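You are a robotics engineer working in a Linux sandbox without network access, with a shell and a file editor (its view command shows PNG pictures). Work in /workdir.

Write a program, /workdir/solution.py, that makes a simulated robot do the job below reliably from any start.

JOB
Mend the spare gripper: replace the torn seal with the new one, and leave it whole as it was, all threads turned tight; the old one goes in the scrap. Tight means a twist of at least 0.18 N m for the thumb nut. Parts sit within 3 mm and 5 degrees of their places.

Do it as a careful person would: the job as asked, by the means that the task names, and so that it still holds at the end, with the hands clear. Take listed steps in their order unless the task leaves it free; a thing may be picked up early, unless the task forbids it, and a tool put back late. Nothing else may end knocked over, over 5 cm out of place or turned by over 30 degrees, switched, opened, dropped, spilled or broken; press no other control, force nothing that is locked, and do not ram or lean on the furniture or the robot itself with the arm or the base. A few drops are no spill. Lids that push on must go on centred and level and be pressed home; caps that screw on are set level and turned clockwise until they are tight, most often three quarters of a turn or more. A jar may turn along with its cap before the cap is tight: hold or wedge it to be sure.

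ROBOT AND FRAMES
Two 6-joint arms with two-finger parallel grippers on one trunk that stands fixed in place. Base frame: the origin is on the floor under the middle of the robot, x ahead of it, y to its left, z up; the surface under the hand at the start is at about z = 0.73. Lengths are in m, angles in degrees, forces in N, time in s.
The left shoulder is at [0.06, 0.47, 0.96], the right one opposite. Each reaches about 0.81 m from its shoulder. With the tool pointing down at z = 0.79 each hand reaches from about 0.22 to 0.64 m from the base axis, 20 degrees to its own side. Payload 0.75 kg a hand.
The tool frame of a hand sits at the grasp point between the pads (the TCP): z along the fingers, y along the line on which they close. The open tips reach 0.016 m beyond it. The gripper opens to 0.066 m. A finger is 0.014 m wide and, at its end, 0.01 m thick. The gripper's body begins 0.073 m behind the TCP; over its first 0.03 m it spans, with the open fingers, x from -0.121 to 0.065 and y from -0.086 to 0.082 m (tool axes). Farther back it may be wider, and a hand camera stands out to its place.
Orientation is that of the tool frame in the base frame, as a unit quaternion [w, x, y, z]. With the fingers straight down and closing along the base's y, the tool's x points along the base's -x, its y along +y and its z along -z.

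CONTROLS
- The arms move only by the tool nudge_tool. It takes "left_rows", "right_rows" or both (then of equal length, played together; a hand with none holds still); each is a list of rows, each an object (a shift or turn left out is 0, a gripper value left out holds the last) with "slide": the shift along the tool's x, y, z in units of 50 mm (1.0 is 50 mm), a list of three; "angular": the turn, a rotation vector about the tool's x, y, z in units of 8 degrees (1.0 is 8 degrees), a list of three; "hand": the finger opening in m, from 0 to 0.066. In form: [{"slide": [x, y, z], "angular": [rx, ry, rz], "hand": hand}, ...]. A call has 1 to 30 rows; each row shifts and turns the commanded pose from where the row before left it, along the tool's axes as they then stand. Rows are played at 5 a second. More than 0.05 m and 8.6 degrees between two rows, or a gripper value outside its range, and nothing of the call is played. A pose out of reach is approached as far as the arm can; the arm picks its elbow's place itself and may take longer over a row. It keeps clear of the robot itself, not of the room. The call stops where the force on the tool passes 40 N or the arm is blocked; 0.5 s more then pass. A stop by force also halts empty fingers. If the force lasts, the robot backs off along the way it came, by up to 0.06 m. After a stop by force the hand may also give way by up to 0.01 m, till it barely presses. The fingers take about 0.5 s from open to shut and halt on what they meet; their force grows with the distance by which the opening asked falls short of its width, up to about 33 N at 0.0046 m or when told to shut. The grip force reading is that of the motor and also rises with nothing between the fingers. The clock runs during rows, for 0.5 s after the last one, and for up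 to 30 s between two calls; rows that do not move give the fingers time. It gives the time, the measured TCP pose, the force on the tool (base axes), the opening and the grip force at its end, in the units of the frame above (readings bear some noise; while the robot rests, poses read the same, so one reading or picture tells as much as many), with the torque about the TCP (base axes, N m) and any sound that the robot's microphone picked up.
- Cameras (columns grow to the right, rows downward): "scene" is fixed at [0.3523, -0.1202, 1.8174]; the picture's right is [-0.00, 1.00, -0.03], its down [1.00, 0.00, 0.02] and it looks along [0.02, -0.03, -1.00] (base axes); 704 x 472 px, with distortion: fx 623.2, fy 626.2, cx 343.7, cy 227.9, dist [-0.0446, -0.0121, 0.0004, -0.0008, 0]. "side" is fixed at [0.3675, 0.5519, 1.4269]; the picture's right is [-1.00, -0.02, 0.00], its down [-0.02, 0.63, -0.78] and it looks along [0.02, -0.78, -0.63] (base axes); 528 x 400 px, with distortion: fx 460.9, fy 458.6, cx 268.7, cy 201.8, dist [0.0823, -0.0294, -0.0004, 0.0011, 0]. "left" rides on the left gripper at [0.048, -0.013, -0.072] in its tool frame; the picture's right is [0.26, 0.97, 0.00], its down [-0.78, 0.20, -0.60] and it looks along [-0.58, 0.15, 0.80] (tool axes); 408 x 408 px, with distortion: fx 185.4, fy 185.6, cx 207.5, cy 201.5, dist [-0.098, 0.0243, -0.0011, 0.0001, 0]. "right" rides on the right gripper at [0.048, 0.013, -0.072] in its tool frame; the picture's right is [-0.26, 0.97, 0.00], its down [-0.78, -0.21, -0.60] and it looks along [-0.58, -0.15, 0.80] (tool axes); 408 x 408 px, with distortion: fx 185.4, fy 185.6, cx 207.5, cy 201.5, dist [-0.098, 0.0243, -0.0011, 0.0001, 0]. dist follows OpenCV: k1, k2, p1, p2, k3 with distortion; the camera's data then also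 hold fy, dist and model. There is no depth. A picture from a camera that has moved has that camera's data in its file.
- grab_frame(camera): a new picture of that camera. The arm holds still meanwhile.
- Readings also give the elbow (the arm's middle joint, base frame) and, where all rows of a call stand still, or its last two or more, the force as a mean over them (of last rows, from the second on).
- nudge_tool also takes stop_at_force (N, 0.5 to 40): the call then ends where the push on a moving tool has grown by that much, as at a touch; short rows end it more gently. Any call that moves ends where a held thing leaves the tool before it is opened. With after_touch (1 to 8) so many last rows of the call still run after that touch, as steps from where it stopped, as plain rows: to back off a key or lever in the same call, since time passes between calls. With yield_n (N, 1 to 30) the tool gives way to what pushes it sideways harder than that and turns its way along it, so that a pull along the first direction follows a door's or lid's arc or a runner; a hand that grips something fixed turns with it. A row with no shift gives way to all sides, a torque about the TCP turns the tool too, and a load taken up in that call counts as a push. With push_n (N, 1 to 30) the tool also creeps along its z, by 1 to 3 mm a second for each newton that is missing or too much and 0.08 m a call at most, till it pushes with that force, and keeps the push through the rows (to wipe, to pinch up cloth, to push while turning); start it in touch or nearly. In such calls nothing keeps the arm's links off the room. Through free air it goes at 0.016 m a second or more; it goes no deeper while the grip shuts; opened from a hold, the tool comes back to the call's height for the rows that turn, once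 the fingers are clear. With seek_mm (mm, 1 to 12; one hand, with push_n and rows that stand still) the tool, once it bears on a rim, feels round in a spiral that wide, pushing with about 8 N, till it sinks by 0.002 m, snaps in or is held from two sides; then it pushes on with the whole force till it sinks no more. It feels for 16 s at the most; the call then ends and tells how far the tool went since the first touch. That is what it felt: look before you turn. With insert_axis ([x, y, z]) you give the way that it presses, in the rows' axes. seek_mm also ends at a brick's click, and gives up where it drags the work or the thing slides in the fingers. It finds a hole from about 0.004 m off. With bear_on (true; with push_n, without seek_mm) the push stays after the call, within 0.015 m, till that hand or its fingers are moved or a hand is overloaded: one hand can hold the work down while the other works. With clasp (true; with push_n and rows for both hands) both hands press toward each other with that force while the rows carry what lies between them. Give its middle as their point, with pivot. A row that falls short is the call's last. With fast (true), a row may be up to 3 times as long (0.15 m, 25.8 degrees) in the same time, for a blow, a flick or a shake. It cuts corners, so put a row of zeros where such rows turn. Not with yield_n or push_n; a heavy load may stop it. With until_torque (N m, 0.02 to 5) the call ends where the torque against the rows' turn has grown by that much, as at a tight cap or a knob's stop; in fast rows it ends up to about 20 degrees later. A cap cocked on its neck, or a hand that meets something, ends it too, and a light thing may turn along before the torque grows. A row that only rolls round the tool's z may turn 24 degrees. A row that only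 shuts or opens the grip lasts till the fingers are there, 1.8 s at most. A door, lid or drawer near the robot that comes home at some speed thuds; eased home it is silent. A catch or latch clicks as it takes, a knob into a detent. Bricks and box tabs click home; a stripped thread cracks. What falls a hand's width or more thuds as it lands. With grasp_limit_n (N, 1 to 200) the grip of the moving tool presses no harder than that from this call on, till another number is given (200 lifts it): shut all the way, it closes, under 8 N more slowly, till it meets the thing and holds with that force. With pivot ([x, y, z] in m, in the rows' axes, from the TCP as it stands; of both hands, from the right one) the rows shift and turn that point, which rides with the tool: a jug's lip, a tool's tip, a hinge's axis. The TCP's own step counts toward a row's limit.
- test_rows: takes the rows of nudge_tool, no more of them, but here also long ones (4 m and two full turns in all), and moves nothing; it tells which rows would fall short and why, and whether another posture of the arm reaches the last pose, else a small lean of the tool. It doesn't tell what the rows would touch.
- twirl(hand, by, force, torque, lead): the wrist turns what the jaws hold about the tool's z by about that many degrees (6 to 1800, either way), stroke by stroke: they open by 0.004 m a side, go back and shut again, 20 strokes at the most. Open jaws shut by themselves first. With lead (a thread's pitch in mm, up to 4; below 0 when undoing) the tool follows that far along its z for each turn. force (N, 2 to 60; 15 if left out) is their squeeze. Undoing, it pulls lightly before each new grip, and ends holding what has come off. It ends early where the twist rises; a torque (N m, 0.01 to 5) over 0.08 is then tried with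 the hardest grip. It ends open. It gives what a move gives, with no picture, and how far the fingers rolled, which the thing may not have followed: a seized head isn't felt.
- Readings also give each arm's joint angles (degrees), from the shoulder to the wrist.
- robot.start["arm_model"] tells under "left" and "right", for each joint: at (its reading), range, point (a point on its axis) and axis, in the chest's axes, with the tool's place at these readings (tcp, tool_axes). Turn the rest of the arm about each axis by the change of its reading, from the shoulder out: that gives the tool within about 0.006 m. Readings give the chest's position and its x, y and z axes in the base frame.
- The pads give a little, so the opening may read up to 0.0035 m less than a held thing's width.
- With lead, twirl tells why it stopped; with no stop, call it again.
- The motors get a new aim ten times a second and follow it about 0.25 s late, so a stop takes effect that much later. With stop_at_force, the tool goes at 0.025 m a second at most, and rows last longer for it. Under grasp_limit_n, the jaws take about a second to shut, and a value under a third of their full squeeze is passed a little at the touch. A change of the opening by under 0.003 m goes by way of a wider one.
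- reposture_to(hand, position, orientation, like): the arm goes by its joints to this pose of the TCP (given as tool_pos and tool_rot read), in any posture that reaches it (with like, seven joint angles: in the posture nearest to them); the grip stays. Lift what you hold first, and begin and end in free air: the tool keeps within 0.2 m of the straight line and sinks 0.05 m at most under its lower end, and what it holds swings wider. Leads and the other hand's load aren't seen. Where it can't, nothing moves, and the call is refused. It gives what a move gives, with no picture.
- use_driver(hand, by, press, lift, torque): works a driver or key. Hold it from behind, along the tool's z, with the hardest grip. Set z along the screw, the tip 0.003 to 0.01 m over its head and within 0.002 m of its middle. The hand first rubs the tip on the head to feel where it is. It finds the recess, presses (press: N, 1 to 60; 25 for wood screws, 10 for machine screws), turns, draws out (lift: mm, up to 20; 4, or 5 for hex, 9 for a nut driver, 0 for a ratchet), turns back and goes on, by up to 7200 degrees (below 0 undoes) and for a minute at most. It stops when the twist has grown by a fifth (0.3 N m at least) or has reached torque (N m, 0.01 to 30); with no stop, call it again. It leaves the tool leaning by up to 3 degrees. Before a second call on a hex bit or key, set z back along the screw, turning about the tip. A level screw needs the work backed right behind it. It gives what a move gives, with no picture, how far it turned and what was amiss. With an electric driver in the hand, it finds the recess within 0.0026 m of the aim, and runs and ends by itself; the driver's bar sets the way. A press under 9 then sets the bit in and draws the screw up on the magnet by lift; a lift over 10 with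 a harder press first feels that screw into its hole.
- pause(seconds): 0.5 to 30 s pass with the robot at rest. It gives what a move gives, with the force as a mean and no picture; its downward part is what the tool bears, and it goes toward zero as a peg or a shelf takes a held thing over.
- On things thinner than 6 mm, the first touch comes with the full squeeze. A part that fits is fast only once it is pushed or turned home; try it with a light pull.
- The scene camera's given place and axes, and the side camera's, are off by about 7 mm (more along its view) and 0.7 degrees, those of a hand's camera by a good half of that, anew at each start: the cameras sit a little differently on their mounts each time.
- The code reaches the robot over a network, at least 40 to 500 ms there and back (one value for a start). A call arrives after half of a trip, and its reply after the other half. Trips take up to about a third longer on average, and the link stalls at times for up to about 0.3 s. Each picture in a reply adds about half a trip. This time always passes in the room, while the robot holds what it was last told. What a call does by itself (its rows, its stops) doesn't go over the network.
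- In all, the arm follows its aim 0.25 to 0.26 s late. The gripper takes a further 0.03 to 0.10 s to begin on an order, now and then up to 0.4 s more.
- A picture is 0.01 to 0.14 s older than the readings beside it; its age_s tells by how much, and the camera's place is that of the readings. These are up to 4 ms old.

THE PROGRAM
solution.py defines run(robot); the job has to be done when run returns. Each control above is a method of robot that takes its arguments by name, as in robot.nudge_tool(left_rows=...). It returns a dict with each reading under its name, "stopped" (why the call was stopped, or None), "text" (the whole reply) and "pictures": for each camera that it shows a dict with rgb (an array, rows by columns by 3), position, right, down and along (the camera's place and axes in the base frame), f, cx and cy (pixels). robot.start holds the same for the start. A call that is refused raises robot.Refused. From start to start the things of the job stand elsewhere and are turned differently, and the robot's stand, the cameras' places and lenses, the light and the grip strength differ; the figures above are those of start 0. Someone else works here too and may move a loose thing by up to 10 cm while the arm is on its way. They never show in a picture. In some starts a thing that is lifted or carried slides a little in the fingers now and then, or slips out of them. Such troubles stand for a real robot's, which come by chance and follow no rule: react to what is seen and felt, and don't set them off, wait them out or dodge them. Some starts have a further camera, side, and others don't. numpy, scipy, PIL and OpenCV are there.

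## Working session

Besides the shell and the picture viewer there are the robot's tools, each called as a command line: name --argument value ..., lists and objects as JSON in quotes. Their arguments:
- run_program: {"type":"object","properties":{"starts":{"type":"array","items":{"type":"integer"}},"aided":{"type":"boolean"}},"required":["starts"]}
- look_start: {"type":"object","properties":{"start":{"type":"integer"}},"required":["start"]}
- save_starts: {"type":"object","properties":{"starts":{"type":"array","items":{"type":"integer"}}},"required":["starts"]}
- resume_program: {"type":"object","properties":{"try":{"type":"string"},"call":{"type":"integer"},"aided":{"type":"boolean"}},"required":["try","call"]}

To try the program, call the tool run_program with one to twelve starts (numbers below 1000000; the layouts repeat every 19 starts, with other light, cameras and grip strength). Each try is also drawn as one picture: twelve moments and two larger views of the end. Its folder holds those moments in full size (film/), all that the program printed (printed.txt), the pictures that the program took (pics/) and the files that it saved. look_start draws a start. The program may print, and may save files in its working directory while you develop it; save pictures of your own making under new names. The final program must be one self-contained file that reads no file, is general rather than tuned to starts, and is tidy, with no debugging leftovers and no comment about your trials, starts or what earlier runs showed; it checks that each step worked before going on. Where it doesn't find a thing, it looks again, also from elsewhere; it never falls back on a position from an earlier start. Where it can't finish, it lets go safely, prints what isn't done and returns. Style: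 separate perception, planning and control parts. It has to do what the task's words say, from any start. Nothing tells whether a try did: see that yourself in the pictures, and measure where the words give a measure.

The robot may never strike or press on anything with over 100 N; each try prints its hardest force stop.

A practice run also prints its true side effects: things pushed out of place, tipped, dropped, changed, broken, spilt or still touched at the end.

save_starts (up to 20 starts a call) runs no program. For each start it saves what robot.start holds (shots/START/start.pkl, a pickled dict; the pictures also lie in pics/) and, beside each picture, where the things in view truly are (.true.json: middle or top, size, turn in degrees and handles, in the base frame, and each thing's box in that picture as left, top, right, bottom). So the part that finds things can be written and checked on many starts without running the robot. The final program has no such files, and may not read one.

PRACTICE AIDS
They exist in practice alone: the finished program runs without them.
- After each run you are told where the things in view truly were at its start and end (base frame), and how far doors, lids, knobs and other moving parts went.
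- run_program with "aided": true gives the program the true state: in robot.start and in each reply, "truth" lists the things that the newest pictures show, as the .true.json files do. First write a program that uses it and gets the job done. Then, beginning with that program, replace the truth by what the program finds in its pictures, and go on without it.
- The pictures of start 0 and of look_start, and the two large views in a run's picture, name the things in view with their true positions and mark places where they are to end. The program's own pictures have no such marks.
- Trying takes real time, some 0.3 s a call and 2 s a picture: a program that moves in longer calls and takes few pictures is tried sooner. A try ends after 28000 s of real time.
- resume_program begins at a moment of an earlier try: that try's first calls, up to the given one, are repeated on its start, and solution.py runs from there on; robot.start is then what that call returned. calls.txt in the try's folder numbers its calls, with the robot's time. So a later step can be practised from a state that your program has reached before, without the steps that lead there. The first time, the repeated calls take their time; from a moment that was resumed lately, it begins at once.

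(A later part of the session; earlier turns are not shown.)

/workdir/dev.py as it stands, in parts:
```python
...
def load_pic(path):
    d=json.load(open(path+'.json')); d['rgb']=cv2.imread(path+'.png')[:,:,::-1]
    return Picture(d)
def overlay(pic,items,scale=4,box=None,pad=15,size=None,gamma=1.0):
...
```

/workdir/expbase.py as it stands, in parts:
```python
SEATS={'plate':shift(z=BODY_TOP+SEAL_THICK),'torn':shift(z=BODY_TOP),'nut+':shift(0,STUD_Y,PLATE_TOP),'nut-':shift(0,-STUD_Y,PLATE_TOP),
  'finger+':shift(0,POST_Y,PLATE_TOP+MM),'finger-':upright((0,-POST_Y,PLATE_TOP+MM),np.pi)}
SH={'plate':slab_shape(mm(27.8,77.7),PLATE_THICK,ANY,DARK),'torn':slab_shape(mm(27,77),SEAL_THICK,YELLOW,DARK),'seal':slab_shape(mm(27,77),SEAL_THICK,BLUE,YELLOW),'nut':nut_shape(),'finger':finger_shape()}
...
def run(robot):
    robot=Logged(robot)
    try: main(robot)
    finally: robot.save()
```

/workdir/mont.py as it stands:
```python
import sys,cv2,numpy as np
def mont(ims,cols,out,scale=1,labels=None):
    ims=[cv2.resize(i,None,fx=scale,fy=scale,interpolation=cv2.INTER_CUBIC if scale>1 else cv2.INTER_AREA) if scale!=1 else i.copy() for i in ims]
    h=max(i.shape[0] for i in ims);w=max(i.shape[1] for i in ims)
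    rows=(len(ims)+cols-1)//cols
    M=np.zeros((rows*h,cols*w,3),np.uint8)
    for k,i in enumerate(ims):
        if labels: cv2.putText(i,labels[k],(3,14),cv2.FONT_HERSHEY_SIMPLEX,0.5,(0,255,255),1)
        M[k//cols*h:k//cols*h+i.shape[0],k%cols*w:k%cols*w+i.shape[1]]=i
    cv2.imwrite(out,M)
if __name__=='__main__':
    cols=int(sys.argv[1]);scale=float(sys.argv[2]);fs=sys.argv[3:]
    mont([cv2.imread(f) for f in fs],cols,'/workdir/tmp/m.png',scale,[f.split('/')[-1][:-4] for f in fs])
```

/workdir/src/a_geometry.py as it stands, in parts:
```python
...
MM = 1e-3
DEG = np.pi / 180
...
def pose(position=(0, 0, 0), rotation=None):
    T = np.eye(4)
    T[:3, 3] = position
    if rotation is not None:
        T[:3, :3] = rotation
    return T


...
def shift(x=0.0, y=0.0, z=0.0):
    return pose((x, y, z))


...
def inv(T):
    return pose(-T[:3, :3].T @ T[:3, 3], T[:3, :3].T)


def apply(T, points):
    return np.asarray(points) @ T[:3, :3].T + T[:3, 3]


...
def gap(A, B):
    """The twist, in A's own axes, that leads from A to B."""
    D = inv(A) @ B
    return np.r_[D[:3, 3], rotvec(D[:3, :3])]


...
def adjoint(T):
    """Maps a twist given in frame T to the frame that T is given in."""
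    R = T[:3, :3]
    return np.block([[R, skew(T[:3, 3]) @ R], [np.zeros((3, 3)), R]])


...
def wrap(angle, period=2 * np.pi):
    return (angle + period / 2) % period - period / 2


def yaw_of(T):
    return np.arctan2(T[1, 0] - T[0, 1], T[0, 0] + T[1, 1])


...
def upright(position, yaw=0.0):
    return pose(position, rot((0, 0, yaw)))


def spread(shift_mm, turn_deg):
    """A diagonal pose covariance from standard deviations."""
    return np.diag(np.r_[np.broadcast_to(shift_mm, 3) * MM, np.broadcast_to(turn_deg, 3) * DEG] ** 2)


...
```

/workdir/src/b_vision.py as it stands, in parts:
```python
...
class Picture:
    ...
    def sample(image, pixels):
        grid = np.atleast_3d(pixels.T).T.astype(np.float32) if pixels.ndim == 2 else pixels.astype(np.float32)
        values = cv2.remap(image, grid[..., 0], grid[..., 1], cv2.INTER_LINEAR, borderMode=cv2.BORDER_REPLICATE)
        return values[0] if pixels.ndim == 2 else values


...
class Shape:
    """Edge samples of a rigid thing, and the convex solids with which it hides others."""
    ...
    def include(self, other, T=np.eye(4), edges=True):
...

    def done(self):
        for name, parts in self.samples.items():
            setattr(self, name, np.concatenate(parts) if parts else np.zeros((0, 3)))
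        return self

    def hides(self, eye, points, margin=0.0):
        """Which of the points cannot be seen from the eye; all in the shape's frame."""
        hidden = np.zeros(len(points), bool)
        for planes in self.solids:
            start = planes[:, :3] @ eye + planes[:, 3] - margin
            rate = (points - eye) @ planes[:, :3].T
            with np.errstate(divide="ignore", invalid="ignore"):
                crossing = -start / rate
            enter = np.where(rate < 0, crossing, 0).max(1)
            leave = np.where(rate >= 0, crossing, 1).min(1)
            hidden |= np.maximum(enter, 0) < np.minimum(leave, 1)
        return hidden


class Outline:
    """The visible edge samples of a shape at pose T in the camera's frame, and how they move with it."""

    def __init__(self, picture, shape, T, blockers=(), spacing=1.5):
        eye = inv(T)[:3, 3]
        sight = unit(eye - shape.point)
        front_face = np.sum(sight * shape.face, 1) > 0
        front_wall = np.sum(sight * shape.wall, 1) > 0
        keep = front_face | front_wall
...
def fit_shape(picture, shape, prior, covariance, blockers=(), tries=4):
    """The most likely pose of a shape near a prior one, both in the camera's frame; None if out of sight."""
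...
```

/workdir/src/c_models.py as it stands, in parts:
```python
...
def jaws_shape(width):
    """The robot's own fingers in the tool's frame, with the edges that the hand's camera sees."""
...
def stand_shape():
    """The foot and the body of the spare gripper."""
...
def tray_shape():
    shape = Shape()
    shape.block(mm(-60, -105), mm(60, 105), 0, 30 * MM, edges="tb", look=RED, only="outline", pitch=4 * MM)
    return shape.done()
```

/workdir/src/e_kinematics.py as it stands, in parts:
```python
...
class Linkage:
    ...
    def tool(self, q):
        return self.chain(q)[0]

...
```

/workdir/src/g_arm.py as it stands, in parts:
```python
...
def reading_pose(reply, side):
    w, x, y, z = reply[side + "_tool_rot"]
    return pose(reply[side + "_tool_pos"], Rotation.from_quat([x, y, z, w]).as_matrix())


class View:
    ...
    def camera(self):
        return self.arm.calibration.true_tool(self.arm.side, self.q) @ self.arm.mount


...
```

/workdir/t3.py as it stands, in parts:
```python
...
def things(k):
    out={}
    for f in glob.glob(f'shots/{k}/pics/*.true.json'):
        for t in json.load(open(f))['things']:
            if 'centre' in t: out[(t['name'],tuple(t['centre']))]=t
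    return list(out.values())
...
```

resume_program --try "runs/012_start0" --call 213 --aided true

```text
start 0: the program ran to its end; ended at 600 s after 115 calls; force stops 0; side effects: none; picture: runs/013_start0/film.png
truly, at the start (base frame, m): seal middle [0.376, 0.017, 0.749], turned -83.0 degrees; cover plate middle [0.414, -0.13, 0.856], turned -90.0 degrees; thumb nut middle [0.414, -0.067, 0.869], turned -90.0 degrees; gripper finger middle [0.414, -0.107, 0.901], turned -90.0 degrees; thumb nut middle [0.414, -0.193, 0.869], turned -90.0 degrees; gripper finger middle [0.414, -0.153, 0.901], turned 90.0 degrees; torn seal middle [0.414, -0.13, 0.847], turned -90.0 degrees; scrap top [0.504, -0.4, 0.733], turned -90.0 degrees; seal block middle [0.376, 0.017, 0.737], turned -83.0 degrees
truly, at the end (base frame, m): seal middle [0.376, 0.017, 0.749], turned -83.0 degrees; cover plate middle [0.414, -0.13, 0.856], turned -90.0 degrees; thumb nut middle [0.414, -0.067, 0.869], turned -90.0 degrees; gripper finger middle [0.315, -0.326, 0.769], turned -180.0 degrees; thumb nut middle [0.414, -0.193, 0.869], turned -92.0 degrees; gripper finger middle [0.316, -0.417, 0.769], turned 179.0 degrees; scrap top [0.504, -0.4, 0.733], turned -90.0 degrees; scrap tray middle [0.504, -0.4, 0.745], turned -90.0 degrees; garnish board middle [0.349, 0.445, 0.803], turned 0.0 degrees; garnish board middle [0.349, 0.49, 0.803], turned 0.0 degrees; garnish board middle [0.349, 0.535, 0.803], turned 0.0 degrees; seal block middle [0.376, 0.017, 0.737], turned -83.0 degrees; board block middle [0.349, 0.49, 0.743], turned -90.0 degrees; beaker middle [0.514, 0.445, 0.771], turned 90.0 degrees; beaker middle [0.514, 0.545, 0.771], turned 90.0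 degrees
rt [ -95.9 -196.1   -0.9 |   0.4  -0.1 -90.4] F [-1.5 -1.1  6.2] M [-0.12, 0.17, 0.02] w 0.0191  
shut [ -99.3 -195.8   49.2 |   0.1  -0.0  -0.4] q5 33.6 F [0.1 0.4 0.1] M [0.01, -0.01, -0.01] w 0.0191 33.0  {'time': 488.7}
inhand finger [  -0.4    0.2    0.6 |   0.3   0.2  -0.4] match 0.84 n 158 hold [   3.6    0.1  -49.6 |   0.3  -0.1 -90.4] sd [   0.2    0.2    0.3 |   0.2   0.1   0.5]
down part [ -95.8 -195.6   -0.7 |   0.2   0.0 -90.3] F [-2.2 -1.   6.9] M [-0.14, 0.1, -0.05] w 0.019  
shut [ -99.1 -195.1   49.9 |  -0.1   0.2  -0.5] q5 34.1 F [-0.4 -0.3  0.1] M [0.03, -0.05, -0.02] w 0.0193 32.8  {'time': 509.2}
inhand finger [  -0.4   -0.2   -1.2 |  -0.0  -0.0  -0.8] match 0.85 n 161 hold [   3.2    0.1  -52.1 |   0.2  -0.0 -90.6] sd [   0.2    0.2    0.3 |   0.2   0.1   0.5]
down part [ -95.3 -196.0   -0.8 |   0.3   0.0 -90.5] F [-2.4 -1.1  8.2] M [-0.15, 0.09, -0.01] w 0.0192  
shut [ -97.8 -195.1   50.0 |   0.2  -0.2  -0.8] q5 34.0 F [ 1.  -0.5  0. ] M [0.04, 0.02, -0.03] w 0.0192 32.9  {'time': 527.5}
inhand finger [  -1.0    0.0    0.2 |   0.1   0.4  -1.1] match 0.86 n 165 hold [   2.4    0.1  -50.8 |   0.1   0.2 -90.8] sd [   0.2    0.2    0.3 |   0.2   0.1   0.5]
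down part [ -95.0 -195.6   -0.7 |   0.0  -0.0 -90.3] F [-2.4 -0.7  1.5] M [0.03, 0.02, -0.05] w 0.0192  
shut [ -98.5 -195.7   48.2 |  -0.1   0.2  -0.5] q5 33.9 F [-1.1  0.1 -0.1] M [0.03, 0.01, -0.05] w 0.0192 33.7  {'time': 546.2}
inhand finger [   0.1    0.4   -3.4 |  -0.2   0.1  -0.7] match 0.87 n 159 hold [   4.0    0.2  -52.6 |   0.2   0.1 -90.5] sd [   0.2    0.2    0.3 |   0.2   0.1   0.5]
down part [ -94.7 -196.0   -0.7 |   0.4  -0.0 -90.1] F [-1.8 -0.6  8.4] M [-0.23, 0.16, 0.04] w 0.0192  
shut [ -97.6 -195.4   48.7 |   0.1   0.1  -0.1] q5 33.2 F [1.2 0.4 0.5] M [-0.04, 0.03, -0.04] w 0.0192 32.8  {'time': 564.5}
inhand finger [  -0.8    0.2    0.3 |   0.0   0.3  -1.2] match 0.83 n 161 hold [   3.1    0.1  -49.4 |   0.3   0.1 -91.1] sd [   0.2    0.2    0.3 |   0.2   0.1   0.5]
down part [ -96.7 -195.2   -0.9 |   0.2  -0.0 -90.1] F [-1.5  0.   2.8] M [0.01, 0.03, -0.01] w 0.0192  
shut [ -99.9 -195.2   49.1 |  -0.0   0.2  -0.4] q5 33.8 F [ 0.1  0.1 -0.1] M [0.01, 0.02, 0.0] w 0.0192 33.4  {'time': 584.7}
inhand finger [  -0.0    0.0    0.4 |   0.2   0.1   0.1] match 0.83 n 162 hold [   3.4    0.1  -49.7 |   0.4  -0.3 -89.7] sd [   0.2    0.2    0.3 |   0.2   0.1   0.5]
down part [ -96.6 -196.1   -0.8 |   0.1   0.0 -90.4] F [-2.6 -1.2  5.3] M [-0.03, -0.15, 0.02] w 0.0192
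```

```bash
cd /workdir; cut -c1-175 runs/013_start0/printed.txt | grep -v '0.414, -0.067, 0.869' | sed "s/{'time': //" | head -80
```

```text
more [   0.0  -62.6  150.6 |  -0.1  -0.5  66.6] q5 -24.5 F [4.1 2.7 0.4] M [-0.09, -0.19, 0.03] w 0.0247 33.0  342.3}
more [  -0.1  -62.5  150.6 |  -0.0  -0.6  60.7] q5 -18.6 F [ 2.9  1.5 -0.2] M [-0.15, 0.02, 0.07] w 0.0247 33.0  343.2}
more [  -0.1  -62.6  150.6 |  -0.1  -0.5  54.5] q5 -12.3 F [ 1.8  1.2 -0.7] M [-0.09, -0.05, 0.05] w 0.0247 33.2  344.1}
more [  -0.1  -62.5  150.6 |  -0.0  -0.5  48.5] q5 -6.3 F [1.7 1.5 0.7] M [-0.13, -0.09, 0.04] w 0.0247 32.6  345.0}
   true thumb nut [0.414, -0.193, 0.869] -37.0 0 [0.861, 0.877]
more [  -0.1  -62.5  150.6 |   0.0  -0.5  42.6] q5 -0.4 F [ 1.3  1.7 -0.1] M [-0.04, -0.1, 0.05] w 0.0247 32.7  346.5}
more [  -0.1  -62.6  150.6 |   0.0  -0.6  36.2] q5 6.0 F [ 1.3  1.5 -0.4] M [0.01, -0.18, 0.02] w 0.0247 33.3  347.4}
more [  -0.1  -62.6  150.6 |   0.1  -0.5  30.7] q5 11.4 F [ 1.5  1.4 -1.1] M [-0.07, -0.16, 0.08] w 0.0247 33.3  348.3}
more [  -0.0  -62.4  150.6 |   0.1  -0.6  24.9] q5 17.3 F [1.9 0.7 0.2] M [-0.21, 0.06, 0.1] w 0.0247 33.2  349.1}
   true thumb nut [0.414, -0.193, 0.869] -61.0 0 [0.861, 0.877]
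more [  -0.1  -62.4  150.6 |   0.2  -0.6  19.1] q5 23.1 F [2.8 0.6 0.3] M [-0.21, 0.07, 0.1] w 0.0247 32.7  350.3}
more [  -0.1  -62.5  150.6 |   0.1  -0.5  13.1] q5 29.1 F [ 2.1  0.7 -0.1] M [-0.15, -0.06, 0.15] w 0.0247 32.4  351.2}
more [  -0.1  -62.5  150.5 |   0.2  -0.4   7.6] q5 34.5 F [ 2.5  1.7 -0.3] M [-0.1, -0.04, 0.22] w 0.0247 33.5  352.2}
more [  -1.0  -62.3  150.6 |   0.1  -0.3   0.5] q5 41.7 F [-0.6 -0.6  0.3] M [0.03, -0.15, 0.06] w 0.0245 32.8  353.0}
   true thumb nut [0.414, -0.193, 0.869] -78.0 0 [0.861, 0.877]
more [  -1.0  -62.2  150.6 |   0.1  -0.4  -4.2] q5 46.5 F [3.5 1.3 0.3] M [-0.16, 0.12, 0.23] w 0.0241 33.2  354.0}
more [  -0.9  -62.0  150.6 |   0.3  -0.4 -10.0] q5 52.2 F [0.4 1.9 0.4] M [-0.11, -0.01, 0.27] w 0.0243 32.8  354.9}
more [  -1.0  -61.9  150.7 |   0.2  -0.4 -15.2] q5 57.6 F [1.8 1.6 0.2] M [-0.11, 0.04, 0.33] w 0.0243 32.6  355.8}
more [  -1.1  -61.9  150.7 |   0.2  -0.2 -20.5] q5 62.8 F [ 0.8 -0.5  0.9] M [-0.12, -0.12, 0.43] w 0.0243 32.8  356.7}
   true thumb nut [0.414, -0.193, 0.869] -92.0 0 [0.861, 0.877]
locate finger [   1.1   -1.1   -1.7 |   0.1  -0.1  -0.3] match 0.78 n 161 [ 316.88 -328.06  728.35]
shut [-100.6 -196.3   49.4 |   0.1   0.3   0.5] q5 32.4 F [-0.9  0.1 -0.1] M [0.03, -0.08, 0.0] w 0.0192 32.9  373.0}
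inhand finger [  -1.5   -0.0    1.0 |   0.3   0.4   0.6] match 0.84 n 158 hold [   4.0    0.3  -50.0 |   0.7  -0.2 -90.2] sd [   0.2    0.2    0.3 |   0.2   0.1   0.5]
down part [ -97.9 -195.5   -0.8 |   0.3   0.3 -89.9] F [-1.7  0.4  7.7] M [-0.17, 0.13, 0.01] w 0.0191  
shut [-101.4 -195.4   49.0 |  -0.3  -0.4  -0.1] q5 34.9 F [ 0.7 -0.2  0.5] M [0.01, 0.0, -0.01] w 0.0192 33.4  394.7}
inhand finger [   0.2    0.2    0.3 |   0.2  -0.2  -0.7] match 0.82 n 158 hold [   3.4    0.1  -49.7 |  -0.1   0.2 -90.5] sd [   0.2    0.2    0.3 |   0.2   0.1   0.5]
down part [ -94.3 -194.7   -0.7 |   0.4  -0.1 -90.3] F [-1.1  0.   7.4] M [-0.2, 0.17, -0.02] w 0.0192  
shut [ -97.3 -193.8   48.8 |   0.3   0.1  -0.3] q5 33.1 F [0.6 0.7 0. ] M [0.03, -0.11, -0.01] w 0.0193 33.2  413.3}
inhand finger [  -1.3   -0.0    0.3 |   0.3   0.4   0.1] match 0.84 n 162 hold [   3.1    0.0  -49.4 |   0.4  -0.3 -90.0] sd [   0.2    0.2    0.3 |   0.2   0.1   0.5]
down part [ -94.8 -195.5   -0.6 |   0.2   0.0 -90.1] F [-1.3 -0.7  1.1] M [-0.03, 0.06, 0.0] w 0.0193  
shut [ -97.7 -195.5   49.3 |  -0.3   0.2   0.1] q5 33.5 F [0.3 0.8 0.2] M [-0.05, 0.11, 0.0] w 0.0195 33.0  433.2}
inhand finger [  -0.0    1.4    0.2 |   0.4  -0.0  -0.2] match 0.86 n 159 hold [   4.4    0.2  -50.1 |   0.6  -0.2 -90.3] sd [   0.2    0.2    0.3 |   0.2   0.1   0.5]
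down part [ -95.2 -195.1   -1.0 |   0.3   0.1 -90.0] F [ 1.4 -0.2  4. ] M [-0.07, 0.13, 0.0] w 0.0194  
shut [ -98.1 -194.2   49.7 |  -0.0  -0.0  -0.1] q5 33.8 F [-0.7 -0.5  0.2] M [0.02, -0.02, -0.01] w 0.0191 32.8  451.8}
inhand finger [  -1.1    0.2    0.5 |   0.2   0.2  -0.8] match 0.81 n 161 hold [   3.0    0.2  -50.2 |   0.3   0.1 -90.6] sd [   0.2    0.2    0.3 |   0.2   0.1   0.5]
down part [ -96.1 -195.9   -0.8 |   0.3   0.0 -90.3] F [-2.8 -1.   8.1] M [-0.07, 0.09, 0.02] w 0.0191  
shut [ -98.6 -195.2   49.5 |  -0.0   0.1  -0.5] q5 33.9 F [0.2 0.7 0.3] M [-0.01, -0.01, 0.01] w 0.0191 33.2  470.3}
inhand finger [  -0.8    0.0    0.4 |   0.1   0.2  -0.7] match 0.86 n 164 hold [   2.5    0.2  -50.1 |   0.3   0.0 -90.6] sd [   0.2    0.2    0.3 |   0.2   0.1   0.5]
down part [ -95.9 -196.1   -0.9 |   0.4  -0.1 -90.4] F [-1.5 -1.1  6.2] M [-0.12, 0.17, 0.02] w 0.0191  
shut [ -99.3 -195.8   49.2 |   0.1  -0.0  -0.4] q5 33.6 F [0.1 0.4 0.1] M [0.01, -0.01, -0.01] w 0.0191 33.0  488.7}
inhand finger [  -0.4    0.2    0.6 |   0.3   0.2  -0.4] match 0.84 n 158 hold [   3.6    0.1  -49.6 |   0.3  -0.1 -90.4] sd [   0.2    0.2    0.3 |   0.2   0.1   0.5]
down part [ -95.8 -195.6   -0.7 |   0.2   0.0 -90.3] F [-2.2 -1.   6.9] M [-0.14, 0.1, -0.05] w 0.019  
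shut [ -99.1 -195.1   49.9 |  -0.1   0.2  -0.5] q5 34.1 F [-0.4 -0.3  0.1] M [0.03, -0.05, -0.02] w 0.0193 32.8  509.2}
inhand finger [  -0.4   -0.2   -1.2 |  -0.0  -0.0  -0.8] match 0.85 n 161 hold [   3.2    0.1  -52.1 |   0.2  -0.0 -90.6] sd [   0.2    0.2    0.3 |   0.2   0.1   0.5]
down part [ -95.3 -196.0   -0.8 |   0.3   0.0 -90.5] F [-2.4 -1.1  8.2] M [-0.15, 0.09, -0.01] w 0.0192  
shut [ -97.8 -195.1   50.0 |   0.2  -0.2  -0.8] q5 34.0 F [ 1.  -0.5  0. ] M [0.04, 0.02, -0.03] w 0.0192 32.9  527.5}
inhand finger [  -1.0    0.0    0.2 |   0.1   0.4  -1.1] match 0.86 n 165 hold [   2.4    0.1  -50.8 |   0.1   0.2 -90.8] sd [   0.2    0.2    0.3 |   0.2   0.1   0.5]
down part [ -95.0 -195.6   -0.7 |   0.0  -0.0 -90.3] F [-2.4 -0.7  1.5] M [0.03, 0.02, -0.05] w 0.0192  
shut [ -98.5 -195.7   48.2 |  -0.1   0.2  -0.5] q5 33.9 F [-1.1  0.1 -0.1] M [0.03, 0.01, -0.05] w 0.0192 33.7  546.2}
inhand finger [   0.1    0.4   -3.4 |  -0.2   0.1  -0.7] match 0.87 n 159 hold [   4.0    0.2  -52.6 |   0.2   0.1 -90.5] sd [   0.2    0.2    0.3 |   0.2   0.1   0.5]
down part [ -94.7 -196.0   -0.7 |   0.4  -0.0 -90.1] F [-1.8 -0.6  8.4] M [-0.23, 0.16, 0.04] w 0.0192  
shut [ -97.6 -195.4   48.7 |   0.1   0.1  -0.1] q5 33.2 F [1.2 0.4 0.5] M [-0.04, 0.03, -0.04] w 0.0192 32.8  564.5}
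inhand finger [  -0.8    0.2    0.3 |   0.0   0.3  -1.2] match 0.83 n 161 hold [   3.1    0.1  -49.4 |   0.3   0.1 -91.1] sd [   0.2    0.2    0.3 |   0.2   0.1   0.5]
down part [ -96.7 -195.2   -0.9 |   0.2  -0.0 -90.1] F [-1.5  0.   2.8] M [0.01, 0.03, -0.01] w 0.0192  
shut [ -99.9 -195.2   49.1 |  -0.0   0.2  -0.4] q5 33.8 F [ 0.1  0.1 -0.1] M [0.01, 0.02, 0.0] w 0.0192 33.4  584.7}
inhand finger [  -0.0    0.0    0.4 |   0.2   0.1   0.1] match 0.83 n 162 hold [   3.4    0.1  -49.7 |   0.4  -0.3 -89.7] sd [   0.2    0.2    0.3 |   0.2   0.1   0.5]
down part [ -96.6 -196.1   -0.8 |   0.1   0.0 -90.4] F [-2.6 -1.2  5.3] M [-0.03, -0.15, 0.02] w 0.0192  
```

```bash
cd /workdir
python3 mont.py 6 0.62 $(for k in 1 2 3 4 5 6 8 9 10 11 12 13 14 15 16 17 18 7; do echo shots/$k/pics/000_right.png; done); python3 - <<'E'
import pickle,numpy as np
for k in range(19):
    st=pickle.load(open(f'/workdir/shots/{k}/start.pkl','rb'));print(k,st['right_tool_pos'],st['left_tool_pos'],list(st['pictures']))
E
```

```text
0 [0.275, -0.2223, 1.1307] [0.2851, 0.0418, 1.0695] ['scene', 'right', 'left', 'side']
1 [0.3214, -0.268, 1.1197] [0.3455, 0.0683, 1.0093] ['scene', 'right', 'left', 'side']
2 [0.2883, -0.3023, 1.1285] [0.2858, -0.0307, 1.0074] ['scene', 'right', 'left', 'side']
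3 [0.2971, -0.3481, 1.12] [0.3956, 0.4699, 1.0351] ['scene', 'right', 'left', 'side']
4 [0.3737, -0.2744, 1.0829] [0.3495, 0.0396, 1.0078] ['scene', 'right', 'left', 'side']
5 [0.2817, -0.2144, 1.1398] [0.287, 0.0308, 1.0694] ['scene', 'right', 'left', 'side']
6 [0.3978, -0.3249, 1.037] [0.2859, 0.0385, 1.0739] ['scene', 'right', 'left', 'side']
7 [0.3858, -0.3253, 1.106] [0.2876, -0.0128, 1.0086] ['scene', 'right', 'left', 'side']
8 [0.3851, -0.337, 1.0949] [0.2872, 0.0239, 1.0767] ['scene', 'right', 'left', 'side']
9 [0.3188, -0.3302, 1.0928] [0.2847, 0.0475, 1.0582] ['scene', 'right', 'left', 'side']
10 [0.3623, -0.3512, 1.0961] [0.2879, 0.0033, 1.0087] ['scene', 'right', 'left', 'side']
11 [0.3885, -0.3319, 1.0483] [0.3516, 0.02, 1.0086] ['scene', 'right', 'left', 'side']
12 [0.4152, -0.4247, 1.0428] [0.2864, 0.0365, 1.0378] ['scene', 'right', 'left', 'side']
13 [0.3335, -0.2525, 1.1115] [0.2873, 0.0236, 1.0446] ['scene', 'right', 'left', 'side']
14 [0.3646, -0.3232, 1.0736] [0.3526, 0.0096, 1.0087] ['scene', 'right', 'left', 'side']
15 [0.4614, -0.3789, 1.0343] [0.348, 0.0542, 1.0083] ['scene', 'right', 'left', 'side']
16 [0.3697, -0.3303, 1.1227] [0.3521, 0.0161, 1.008] ['scene', 'right', 'left', 'side']
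17 [0.3403, -0.2429, 1.1005] [0.352, 0.0111, 1.0085] ['scene', 'right', 'left', 'side']
18 [0.3132, -0.3446, 1.067] [0.3953, 0.4695, 1.0616] ['scene', 'right', 'left', 'side']
```

View /workdir/tmp/m.png

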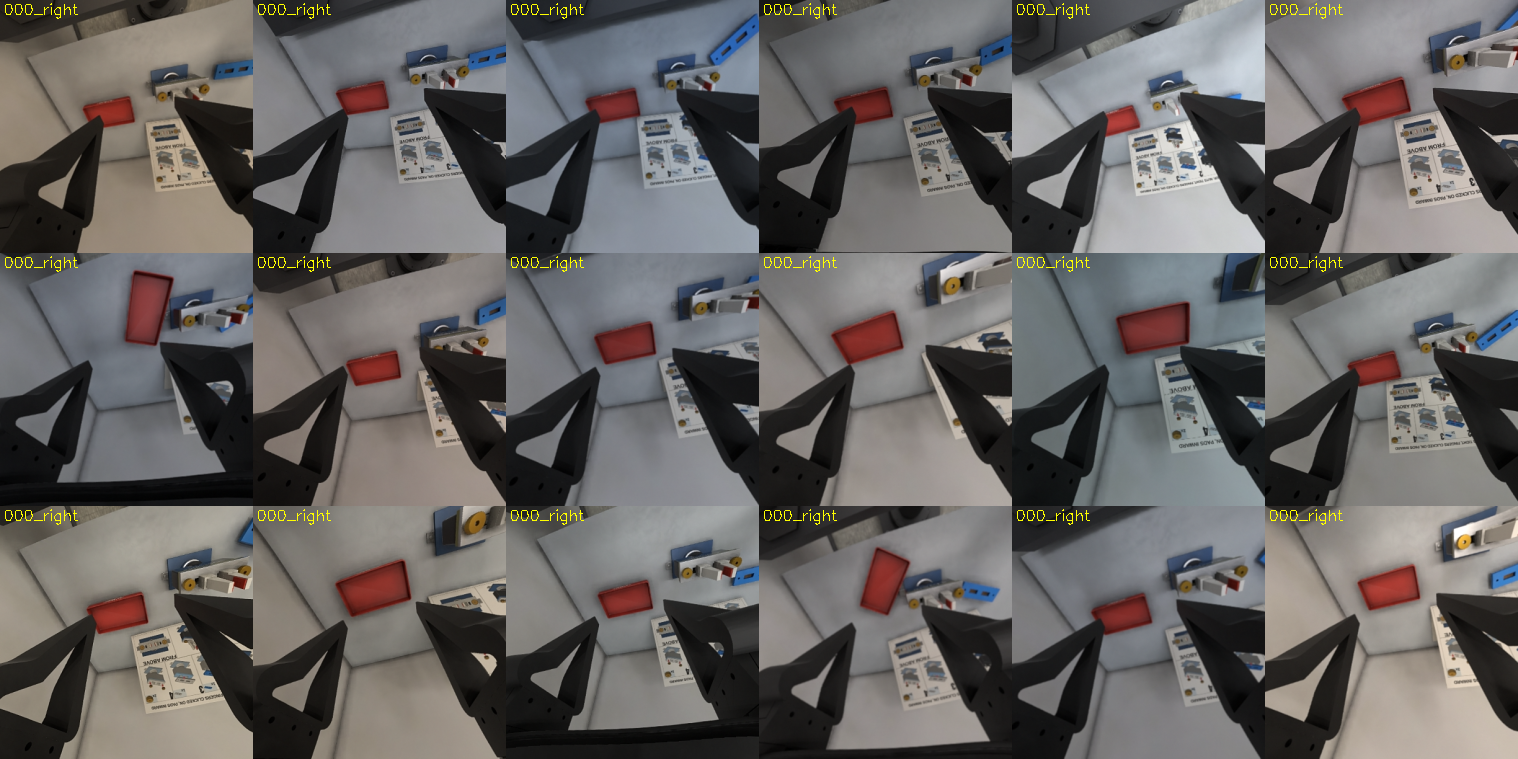

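```bash
cd /workdir; cat >> src/b_vision.py <<'E'


class TopView(Picture):
    """A picture redrawn on the table's plane, as if its camera had looked straight down."""

    CELL = 2 * MM
    WAYS = 16

    def __init__(self, picture, camera, level, low, high):
        eye = camera[:3, 3]
        x, y = np.meshgrid(np.arange(low[0], high[0], self.CELL), np.arange(low[1], high[1], self.CELL), indexing="ij")
        seen = apply(inv(camera), np.stack([x, y, np.full_like(x, level)], -1))
        pixel = picture.project(seen)
        self.valid = picture.inside(pixel) & (seen[..., 2] > 0.02)
        self.grain = np.linalg.norm(seen, axis=2) ** 1.5 / np.sqrt(eye[2] - level) / picture.K[0, 0]
        self.camera = pose(eye, [[0, 1, 0], [1, 0, 0], [0, 0, -1]])
        self.height, self.width = x.shape
        focal, (row, column) = (eye[2] - level) / self.CELL, (eye[:2] - low) / self.CELL
        self.K = np.array([[focal, 0, column], [0, focal, row], [0, 0, 1]])
        self.lab = picture.sample(cv2.GaussianBlur(picture.lab, (0, 0), 0.6), pixel)
        smooth = cv2.GaussianBlur(self.lab, (0, 0), 0.7)
        gain = np.clip(self.grain / self.CELL, 1, 3).astype(np.float32)[..., None]
        self.dx = cv2.Scharr(smooth, cv2.CV_32F, 1, 0, scale=1 / 32) * gain
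        self.dy = cv2.Scharr(smooth, cv2.CV_32F, 0, 1, scale=1 / 32) * gain

    def project(self, points):
        return points[..., :2] / np.maximum(points[..., 2:], 1e-4) * self.K[0, 0] + self.K[:2, 2]

    def inside(self, pixels, border=0):
        return np.ones(pixels.shape[:-1], bool)

    def answers(self, look, slack):
        """For each way that an edge with this look may face, how well each cell speaks for one nearby."""
        maps = []
        for angle in np.arange(self.WAYS) * 2 * np.pi / self.WAYS:
            c, s = np.float32([np.cos(angle), np.sin(angle)])
            across, lengthwise = self.dx * c + self.dy * s, self.dy * c - self.dx * s
            if any(look):
                strength, askew = -across @ np.float32(look), np.abs(lengthwise @ np.float32(look))
            else:
                strength, askew = np.linalg.norm(across, axis=2), np.linalg.norm(lengthwise, axis=2)
            excess = np.maximum(strength - 0.7, 0)
            quality = excess / (excess + 1.5) * np.clip(2 - 3.2 * askew / np.maximum(strength, 1e-6), 0, 1)
            maps.append(cv2.GaussianBlur(cv2.dilate(quality, disc(slack / self.CELL)), (0, 0), 0.8))
        clutter = cv2.blur(np.mean(maps, 0), (15, 15))
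        return (np.array(maps) - clutter - 0.15) * self.valid


def disc(radius):
    side = 2 * int(round(radius)) + 1
    return cv2.getStructuringElement(cv2.MORPH_ELLIPSE, (side, side))


def sweep(top, shape, rests, tiles, slack):
    """Slides a shape, in each of the rests, over the tiles; returns the best pose on each, best first."""
    looks, layer = np.unique(shape.look, axis=0, return_inverse=True)
    maps = np.concatenate([top.answers(look, slack) for look in looks])
    back, found = inv(top.camera), []
    for centre, half in tiles:
        steps = np.arange(-half, half + 1e-6, 1.5 * slack)
        for rest in rests:
            T = shift(*centre) @ rest
            outline = Outline(top, shape, back @ T)
            some = slice(None, None, len(outline.index) // 130 + 1)
            index, normal = outline.index[some], outline.normal[some]
            way = np.round(np.arctan2(normal[:, 1], normal[:, 0]) * top.WAYS / (2 * np.pi)).astype(int) % top.WAYS
            moved = top.K[0, 0] / apply(back @ T, shape.point[index])[:, 2:] * steps
            columns, rows = np.round(outline.pixel[some].T[..., None] + moved).astype(int)
            votes = maps[(layer.ravel()[index] * top.WAYS + way)[:, None, None],
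                         np.clip(rows, 0, top.height - 1)[:, :, None], np.clip(columns, 0, top.width - 1)[:, None]]
            weight = outline.weight[some]
            score = np.tensordot(weight / (weight.sum() + 1e-9), votes, 1)
            row, column = np.unravel_index(score.argmax(), score.shape)
            found.append((score[row, column], shift(steps[row], steps[column]) @ T))
    return [T for _, T in sorted(found, key=lambda entry: -entry[0])]
E
cat > t5.py <<'E'
from dev import *
from t3 import things
import time
exec(open('expbase.py').read().split('class X')[0])
def assembly():
    S=Shape().include(stand_shape())
    for n,T in SEATS.items(): S.include(SH[n.strip('+-')],T)
    return S.done()
ASM=assembly();TRAY=tray_shape()
def tint(lab,name):
    L,a,b=np.moveaxis(lab,-1,0)
    return {'brass':(b>16)&(a>-4),'blue':b<-22,'red':a>22}[name]
def tiles_for(top,mask,z,low,reach,half=.04):
    r,c=np.nonzero(mask&top.valid);eye=top.camera[:3,3];P=np.c_[r,c]*top.CELL+low;P=eye[:2]+(P-eye[:2])*(eye[2]-.73-z)/(eye[2]-.73)
    out=[]
    for x in np.arange(.24,.66,2*half):
        for y in np.arange(-.6,.4,2*half):
            if (np.abs(P-(x,y)).max(1)<half+reach).sum()>8: out.append(((x,y,.73),half))
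    return out
ims=[]
for k in range(19):
  for side in ('right','left'):
    pic=load_pic(f'shots/{k}/pics/000_{side}');st=pickle.load(open(f'shots/{k}/start.pkl','rb'));tool=reading_pose(st,side);given=inv(tool)@pic.reported
    jaws=jaws_shape(st[side+'_gripper_width']);T=inv(given);A=adjoint(given)
    for _ in range(2): F=fit_shape(pic,jaws,T,A@spread(3.5,.3)@A.T);T=F.T
    mount=inv(T);cam=tool@mount;low=np.array([.1,-.8]);top=TopView(pic,cam,.73,low,(.95,.7))
    th={t['name']:t for t in things(k)};bl=[(jaws,T,1*MM)];items=[(jaws,T,[])];s='%2d %s jaws %.2f'%(k,side[0],F.match)
    for name,shape,col,z,reach,z0,tn in (('stand',ASM,'brass',.145,.065,0,'cover plate'),('seal',SH['seal'],'blue',.024,0,.014,'seal'),('tray',TRAY,'red',.01,0,0,'scrap tray')):
        if name=='tray' and side=='left': continue
        t0=time.time();tiles=tiles_for(top,tint(top.lab,col),z,low,reach)
        C=sweep(top,shape,[upright((0,0,z0),a*DEG) for a in range(-90,90,6)],tiles,3*MM);t1=time.time();D=[]
        for c in C:
            if all(np.linalg.norm(gap(c,d)[:3])>.012 or abs(wrap(yaw_of(c)-yaw_of(d),np.pi))>15*DEG for d in D): D.append(c)
            if len(D)==4: break
        Ad=adjoint(shift(z=z-z0));best=None
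        for c in D:
            P=inv(cam)@c
            for sc in (1,.3):
                F=fit_shape(pic,shape,P,sc*Ad@spread((7,7,12),(4,4,4))@Ad.T,bl)
                if F: P=F.T
            if F and (best is None or F.score>best.score): best=F
        if best:
            W=cam@best.T;s+=' | %s %d %.1fs %.1fs m %.2f n %3.0f sc %4.0f d %4.0f'%(name,len(tiles),t1-t0,time.time()-t1,best.match,best.count,best.score,1e3*np.linalg.norm(W[:2,3]-th[tn]['centre'][:2]));items.append((shape,best.T,bl))
    print(s,flush=True);ims.append(overlay(pic,items,box=(0,0,408,300),scale=1.0))
mont(ims[0::2],5,'tmp/m.png',.95)
E
time python3 t5.py
```

```text
Traceback (most recent call last):
  File "/workdir/t5.py", line 43, in <module>
    W=cam@best.T;s+=' | %s %d %.1fs %.1fs m %.2f n %3.0f sc %4.0f d %4.0f'%(name,len(tiles),t1-t0,time.time()-t1,best.match,best.count,best.score,1e3*np.linalg.norm(W[:2,3]-th[tn]['centre'][:2]));items.append((shape,best.T,bl))
                                                                                                                                                                             ~~^^^^
KeyError: 'scrap tray'

real	0m22.691s
user	0m23.434s
sys	0m0.735s
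```

```bash
cd /workdir; sed -i "s/th\[tn\]\['centre'\]\[:2\]/th.get(tn,{'centre':[0,0]})['centre'][:2]/" t5.py; time python3 t5.py
```

```text
 0 r jaws 1.00 | stand 25 16.3s 1.8s m 0.74 n 379 sc  141 d   18 | seal 6 1.0s 0.8s m 0.86 n 252 sc  121 d   11 | tray 9 0.9s 0.4s m 0.85 n  67 sc   40 d  623
 0 l jaws 0.91 | stand 26 17.0s 1.3s m 0.24 n 123 sc    1 d  179 | seal 6 1.0s 0.8s m 0.76 n 268 sc  116 d   11
 1 r jaws 0.99 | stand 29 18.8s 2.0s m 0.76 n 581 sc  214 d   16 | seal 6 1.0s 0.7s m 0.88 n 205 sc  104 d   28 | tray 10 0.9s 0.4s m 0.95 n  75 sc   47 d   18
 1 l jaws 0.96 | stand 31 20.0s 1.5s m 0.84 n 430 sc  197 d   19 | seal 6 1.0s 0.7s m 0.89 n 288 sc  147 d   20
 2 r jaws 0.98 | stand 32 19.3s 2.0s m 0.79 n 754 sc  328 d   33 | seal 6 1.2s 0.6s m 0.84 n 209 sc   95 d   36 | tray 10 1.0s 0.4s m 0.99 n  84 sc   56 d   36
 2 l jaws 0.94 | stand 33 19.7s 1.0s m 0.83 n 348 sc  150 d   24 | seal 6 1.2s 0.7s m 0.71 n 293 sc  119 d   21
 3 r jaws 0.95 | stand 28 18.1s 2.0s m 0.69 n 642 sc  221 d   36 | seal 8 1.2s 0.6s m 0.71 n 285 sc  121 d   38 | tray 11 0.9s 0.4s m 0.98 n  82 sc   53 d   40
 3 l jaws 0.98 | stand 3 3.5s 1.9s m 0.32 n 320 sc   24 d  569
 4 r jaws 1.00 | stand 30 18.4s 2.6s m 0.78 n 757 sc  344 d   20 | seal 5 0.9s 0.5s m 0.92 n 168 sc   89 d   26 | tray 9 0.8s 0.4s m 0.98 n  85 sc   57 d   19
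 4 l jaws 0.96 | stand 32 19.7s 1.6s m 0.88 n 333 sc  161 d   17 | seal 5 1.0s 0.7s m 0.89 n 312 sc  155 d    6
 5 r jaws 0.95 | stand 25 16.3s 1.7s m 0.81 n 434 sc  177 d   10 | seal 5 0.9s 0.7s m 0.39 n 253 sc   26 d  331 | tray 7 0.7s 0.4s m 0.99 n  53 sc   34 d  668
 5 l jaws 0.89 | stand 30 19.6s 1.5s m 0.00 n  15 sc   -3 d  444 | seal 6 1.3s 0.7s m 0.75 n 189 sc   82 d   13
 6 r jaws 0.97 | stand 30 18.2s 1.8s m 0.82 n 694 sc  319 d   21 | seal 1 0.7s 0.5s m 0.20 n 130 sc   -1 d   40 | tray 9 0.9s 0.4s m 0.98 n 106 sc   71 d   16
 6 l jaws 0.92 | stand 23 14.1s 0.9s m 0.82 n 233 sc  100 d    7 | seal 5 1.1s 0.8s m 0.87 n 256 sc  120 d    7
 7 r jaws 0.99 | stand 27 18.1s 2.1s m 0.84 n 548 sc  271 d   32 | seal 4 1.0s 0.5s m 0.91 n 147 sc   74 d   45 | tray 7 0.8s 0.4s m 0.98 n 118 sc   81 d   34
 7 l jaws 0.99 | stand 36 22.8s 1.8s m 0.88 n 446 sc  206 d    2 | seal 5 1.1s 0.8s m 0.79 n 238 sc  114 d    5
 8 r jaws 1.00 | stand 27 17.9s 1.8s m 0.78 n 824 sc  351 d    9 | seal 4 0.9s 0.4s m 0.44 n  25 sc    4 d   91 | tray 11 1.0s 0.5s m 0.96 n 141 sc   97 d    5
 8 l jaws 0.88 | stand 35 21.7s 1.4s m 0.55 n  52 sc   10 d   83 | seal 5 1.2s 0.7s m 0.82 n 230 sc  104 d   10
 9 r jaws 0.90 | stand 31 19.0s 1.8s m 0.80 n 474 sc  201 d   22 | seal 4 0.9s 0.5s m 0.90 n 152 sc   78 d   29 | tray 9 0.9s 0.4s m 0.87 n  91 sc   56 d   18
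 9 l jaws 0.91 | stand 27 17.5s 1.6s m 0.27 n 135 sc   -1 d  170 | seal 5 1.3s 0.8s m 0.80 n 270 sc  119 d   11
10 r jaws 0.95 | stand 26 17.1s 2.2s m 0.81 n 751 sc  327 d    9 | seal 2 0.9s 0.3s m 0.54 n  30 sc    7 d   96 | tray 10 1.1s 0.4s m 0.98 n 114 sc   76 d    9
10 l jaws 0.99 | stand 33 20.8s 1.3s m 0.86 n 516 sc  246 d   17 | seal 4 1.0s 0.6s m 0.86 n 277 sc  134 d   18
11 r jaws 1.00 | stand 26 16.9s 2.5s m 0.81 n 458 sc  201 d   26 | tray 8 0.9s 0.4s m 0.99 n 125 sc   86 d   19
11 l jaws 1.00 | stand 37 22.1s 1.6s m 0.75 n 792 sc  303 d    8 | seal 6 1.3s 0.7s m 0.95 n 339 sc  194 d    5
12 r jaws 0.95 | stand 19 12.5s 2.5s m 0.34 n 465 sc   21 d  382 | seal 1 0.7s 0.4s m 0.65 n 171 sc   47 d  308 | tray 11 1.2s 0.5s m 0.99 n 138 sc   96 d    4
12 l jaws 0.99 | stand 28 17.8s 2.0s m 0.82 n 608 sc  268 d    5 | seal 7 1.2s 0.8s m 0.77 n 278 sc  128 d    4
Still running in the background as job /tmp/bash_jobs.1000/ac616e964fef (pid 2939).
```

```bash
cd /workdir; kill -- -$(cat /tmp/bash_jobs.1000/ac616e964fef/pid); python3 - <<'E'
s=open('src/b_vision.py').read()
old=s[s.index("    def done(self):"):s.index("class Outline:")]
new='''    def done(self):
        for name, parts in self.samples.items():
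            setattr(self, name, np.concatenate(parts) if parts else np.zeros((0, 3)))
        most = max(map(len, self.solids))
        self.planes = np.array([np.resize(planes, (most, 4)) for planes in self.solids], np.float32).transpose(1, 0, 2)
        return self

    def thinned(self, count):
        """A copy with at most so many samples."""
        thin = Shape()
        thin.planes = self.planes
        for name in self.FIELDS:
            setattr(thin, name, getattr(self, name)[::len(self.point) // count + 1])
        return thin

    def hides(self, eye, points, margin=0.0):
        """Which of the points cannot be seen from the eye; all in the shape's frame."""
        start = np.float32(self.planes[..., :3] @ eye + self.planes[..., 3] - margin)[..., None]
        rate = self.planes[..., :3] @ np.float32(points - eye).T + np.float32(1e-12)
        crossing = -start / rate
        enter = np.where(rate < 0, crossing, 0).max(0)
        leave = np.where(rate < 0, 1, crossing).min(0)
        return (np.maximum(enter, 0) < np.minimum(leave, 1)).any(0)


'''
s=s.replace(old,new)
s=s.replace('''    looks, layer = np.unique(shape.look''','''    shape = shape.thinned(260)
    looks, layer = np.unique(shape.look''')
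s=s.replace('''            some = slice(None, None, len(outline.index) // 130 + 1)
            index, normal = outline.index[some], outline.normal[some]
''','''            index, normal = outline.index, outline.normal
''').replace("outline.pixel[some].T","outline.pixel.T").replace('''            weight = outline.weight[some]
            score = np.tensordot(weight / (weight.sum() + 1e-9), votes, 1)
''','''            score = np.tensordot(outline.weight / (outline.weight.sum() + 1e-9), votes, 1)
''')
open('src/b_vision.py','w').write(s)
s=open('t5.py').read()
s=s.replace("for k in range(19):","for k in map(int,sys.argv[1:]):")
open('t5.py','w').write(s)
E
time python3 t5.py 0 13 17 18; python3 - <<'E'
import cProfile,pstats,sys
sys.argv=['x','0']
cProfile.run(open('/workdir/t5.py').read(),'/tmp/prof');pstats.Stats('/tmp/prof').sort_stats('tottime').print_stats(8)
E
```

```text
 0 r jaws 1.00 | stand 25 3.7s 1.2s m 0.75 n 377 sc  142 d   18 | seal 6 0.9s 0.6s m 0.86 n 252 sc  121 d   11 | tray 9 0.7s 0.3s m 0.85 n  67 sc   40 d  623
 0 l jaws 0.91 | stand 26 3.7s 0.8s m 0.00 n  24 sc   -4 d  460 | seal 6 1.0s 0.7s m 0.76 n 268 sc  116 d   11
13 r jaws 0.95 | stand 36 4.7s 1.1s m 0.76 n 645 sc  257 d   16 | seal 8 1.0s 0.5s m 0.87 n 233 sc  116 d   21 | tray 13 1.0s 0.4s m 0.98 n  77 sc   49 d   27
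13 l jaws 0.89 | stand 33 4.6s 1.3s m 0.21 n 396 sc    3 d  475 | seal 6 1.0s 0.7s m 0.81 n 229 sc  109 d   11
17 r jaws 0.94 | stand 31 4.3s 1.7s m 0.65 n 655 sc  184 d   19 | seal 4 0.9s 0.8s m 0.64 n 226 sc   73 d   20 | tray 11 1.0s 0.5s m 0.95 n 128 sc   84 d   19
17 l jaws 0.93 | stand 37 5.0s 1.2s m 0.74 n 558 sc  191 d   34 | seal 5 0.9s 0.8s m 0.73 n 261 sc  111 d   24
18 r jaws 0.98 | stand 28 4.1s 1.5s m 0.72 n 857 sc  317 d   16 | seal 4 1.0s 0.5s m 0.50 n 268 sc   48 d  290 | tray 11 1.0s 0.4s m 0.98 n  92 sc   57 d   10
18 l jaws 1.00 | stand 3 2.2s 1.4s m 0.37 n 288 sc   30 d  591 | seal 4 0.9s 0.5s m 0.81 n 150 sc   77 d   16
 0 r jaws 1.00 | stand 25 4.1s 1.3s m 0.75 n 377 sc  142 d   18 | seal 6 1.2s 0.8s m 0.86 n 252 sc  121 d   11 | tray 9 0.9s 0.4s m 0.85 n  67 sc   40 d  623
 0 l jaws 0.91 | stand 26 4.6s 1.0s m 0.00 n  24 sc   -4 d  460 | seal 6 1.0s 0.8s m 0.76 n 268 sc  116 d   11
Mon Dec 21 11:26:38 2026    /tmp/prof

         1586284 function calls (1571121 primitive calls) in 18.278 seconds

   Ordered by: internal time
   List reduced from 2368 to 8 due to restriction <8>

   ncalls  tottime  percall  cumtime  percall filename:lineno(function)
       15    3.065    0.204    4.648    0.310 /workdir/src/b_vision.py:357(answers)
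        5    2.354    0.471   11.671    2.334 /workdir/src/b_vision.py:379(sweep)
    43098    1.975    0.000    1.975    0.000 {method 'reduce' of 'numpy.ufunc' objects}
     2552    1.261    0.000    1.452    0.001 /workdir/src/b_vision.py:168(hides)
     2363    1.062    0.000    4.915    0.002 /workdir/src/b_vision.py:181(__init__)
     4808    0.921    0.000    0.921    0.000 /workdir/src/b_vision.py:246(support)
      246    0.303    0.001    0.303    0.001 {GaussianBlur}
      196    0.283    0.001    0.845    0.004 /workdir/src/b_vision.py:222(__init__)


real	1m3.757s
user	1m9.295s
sys	0m3.340s
```

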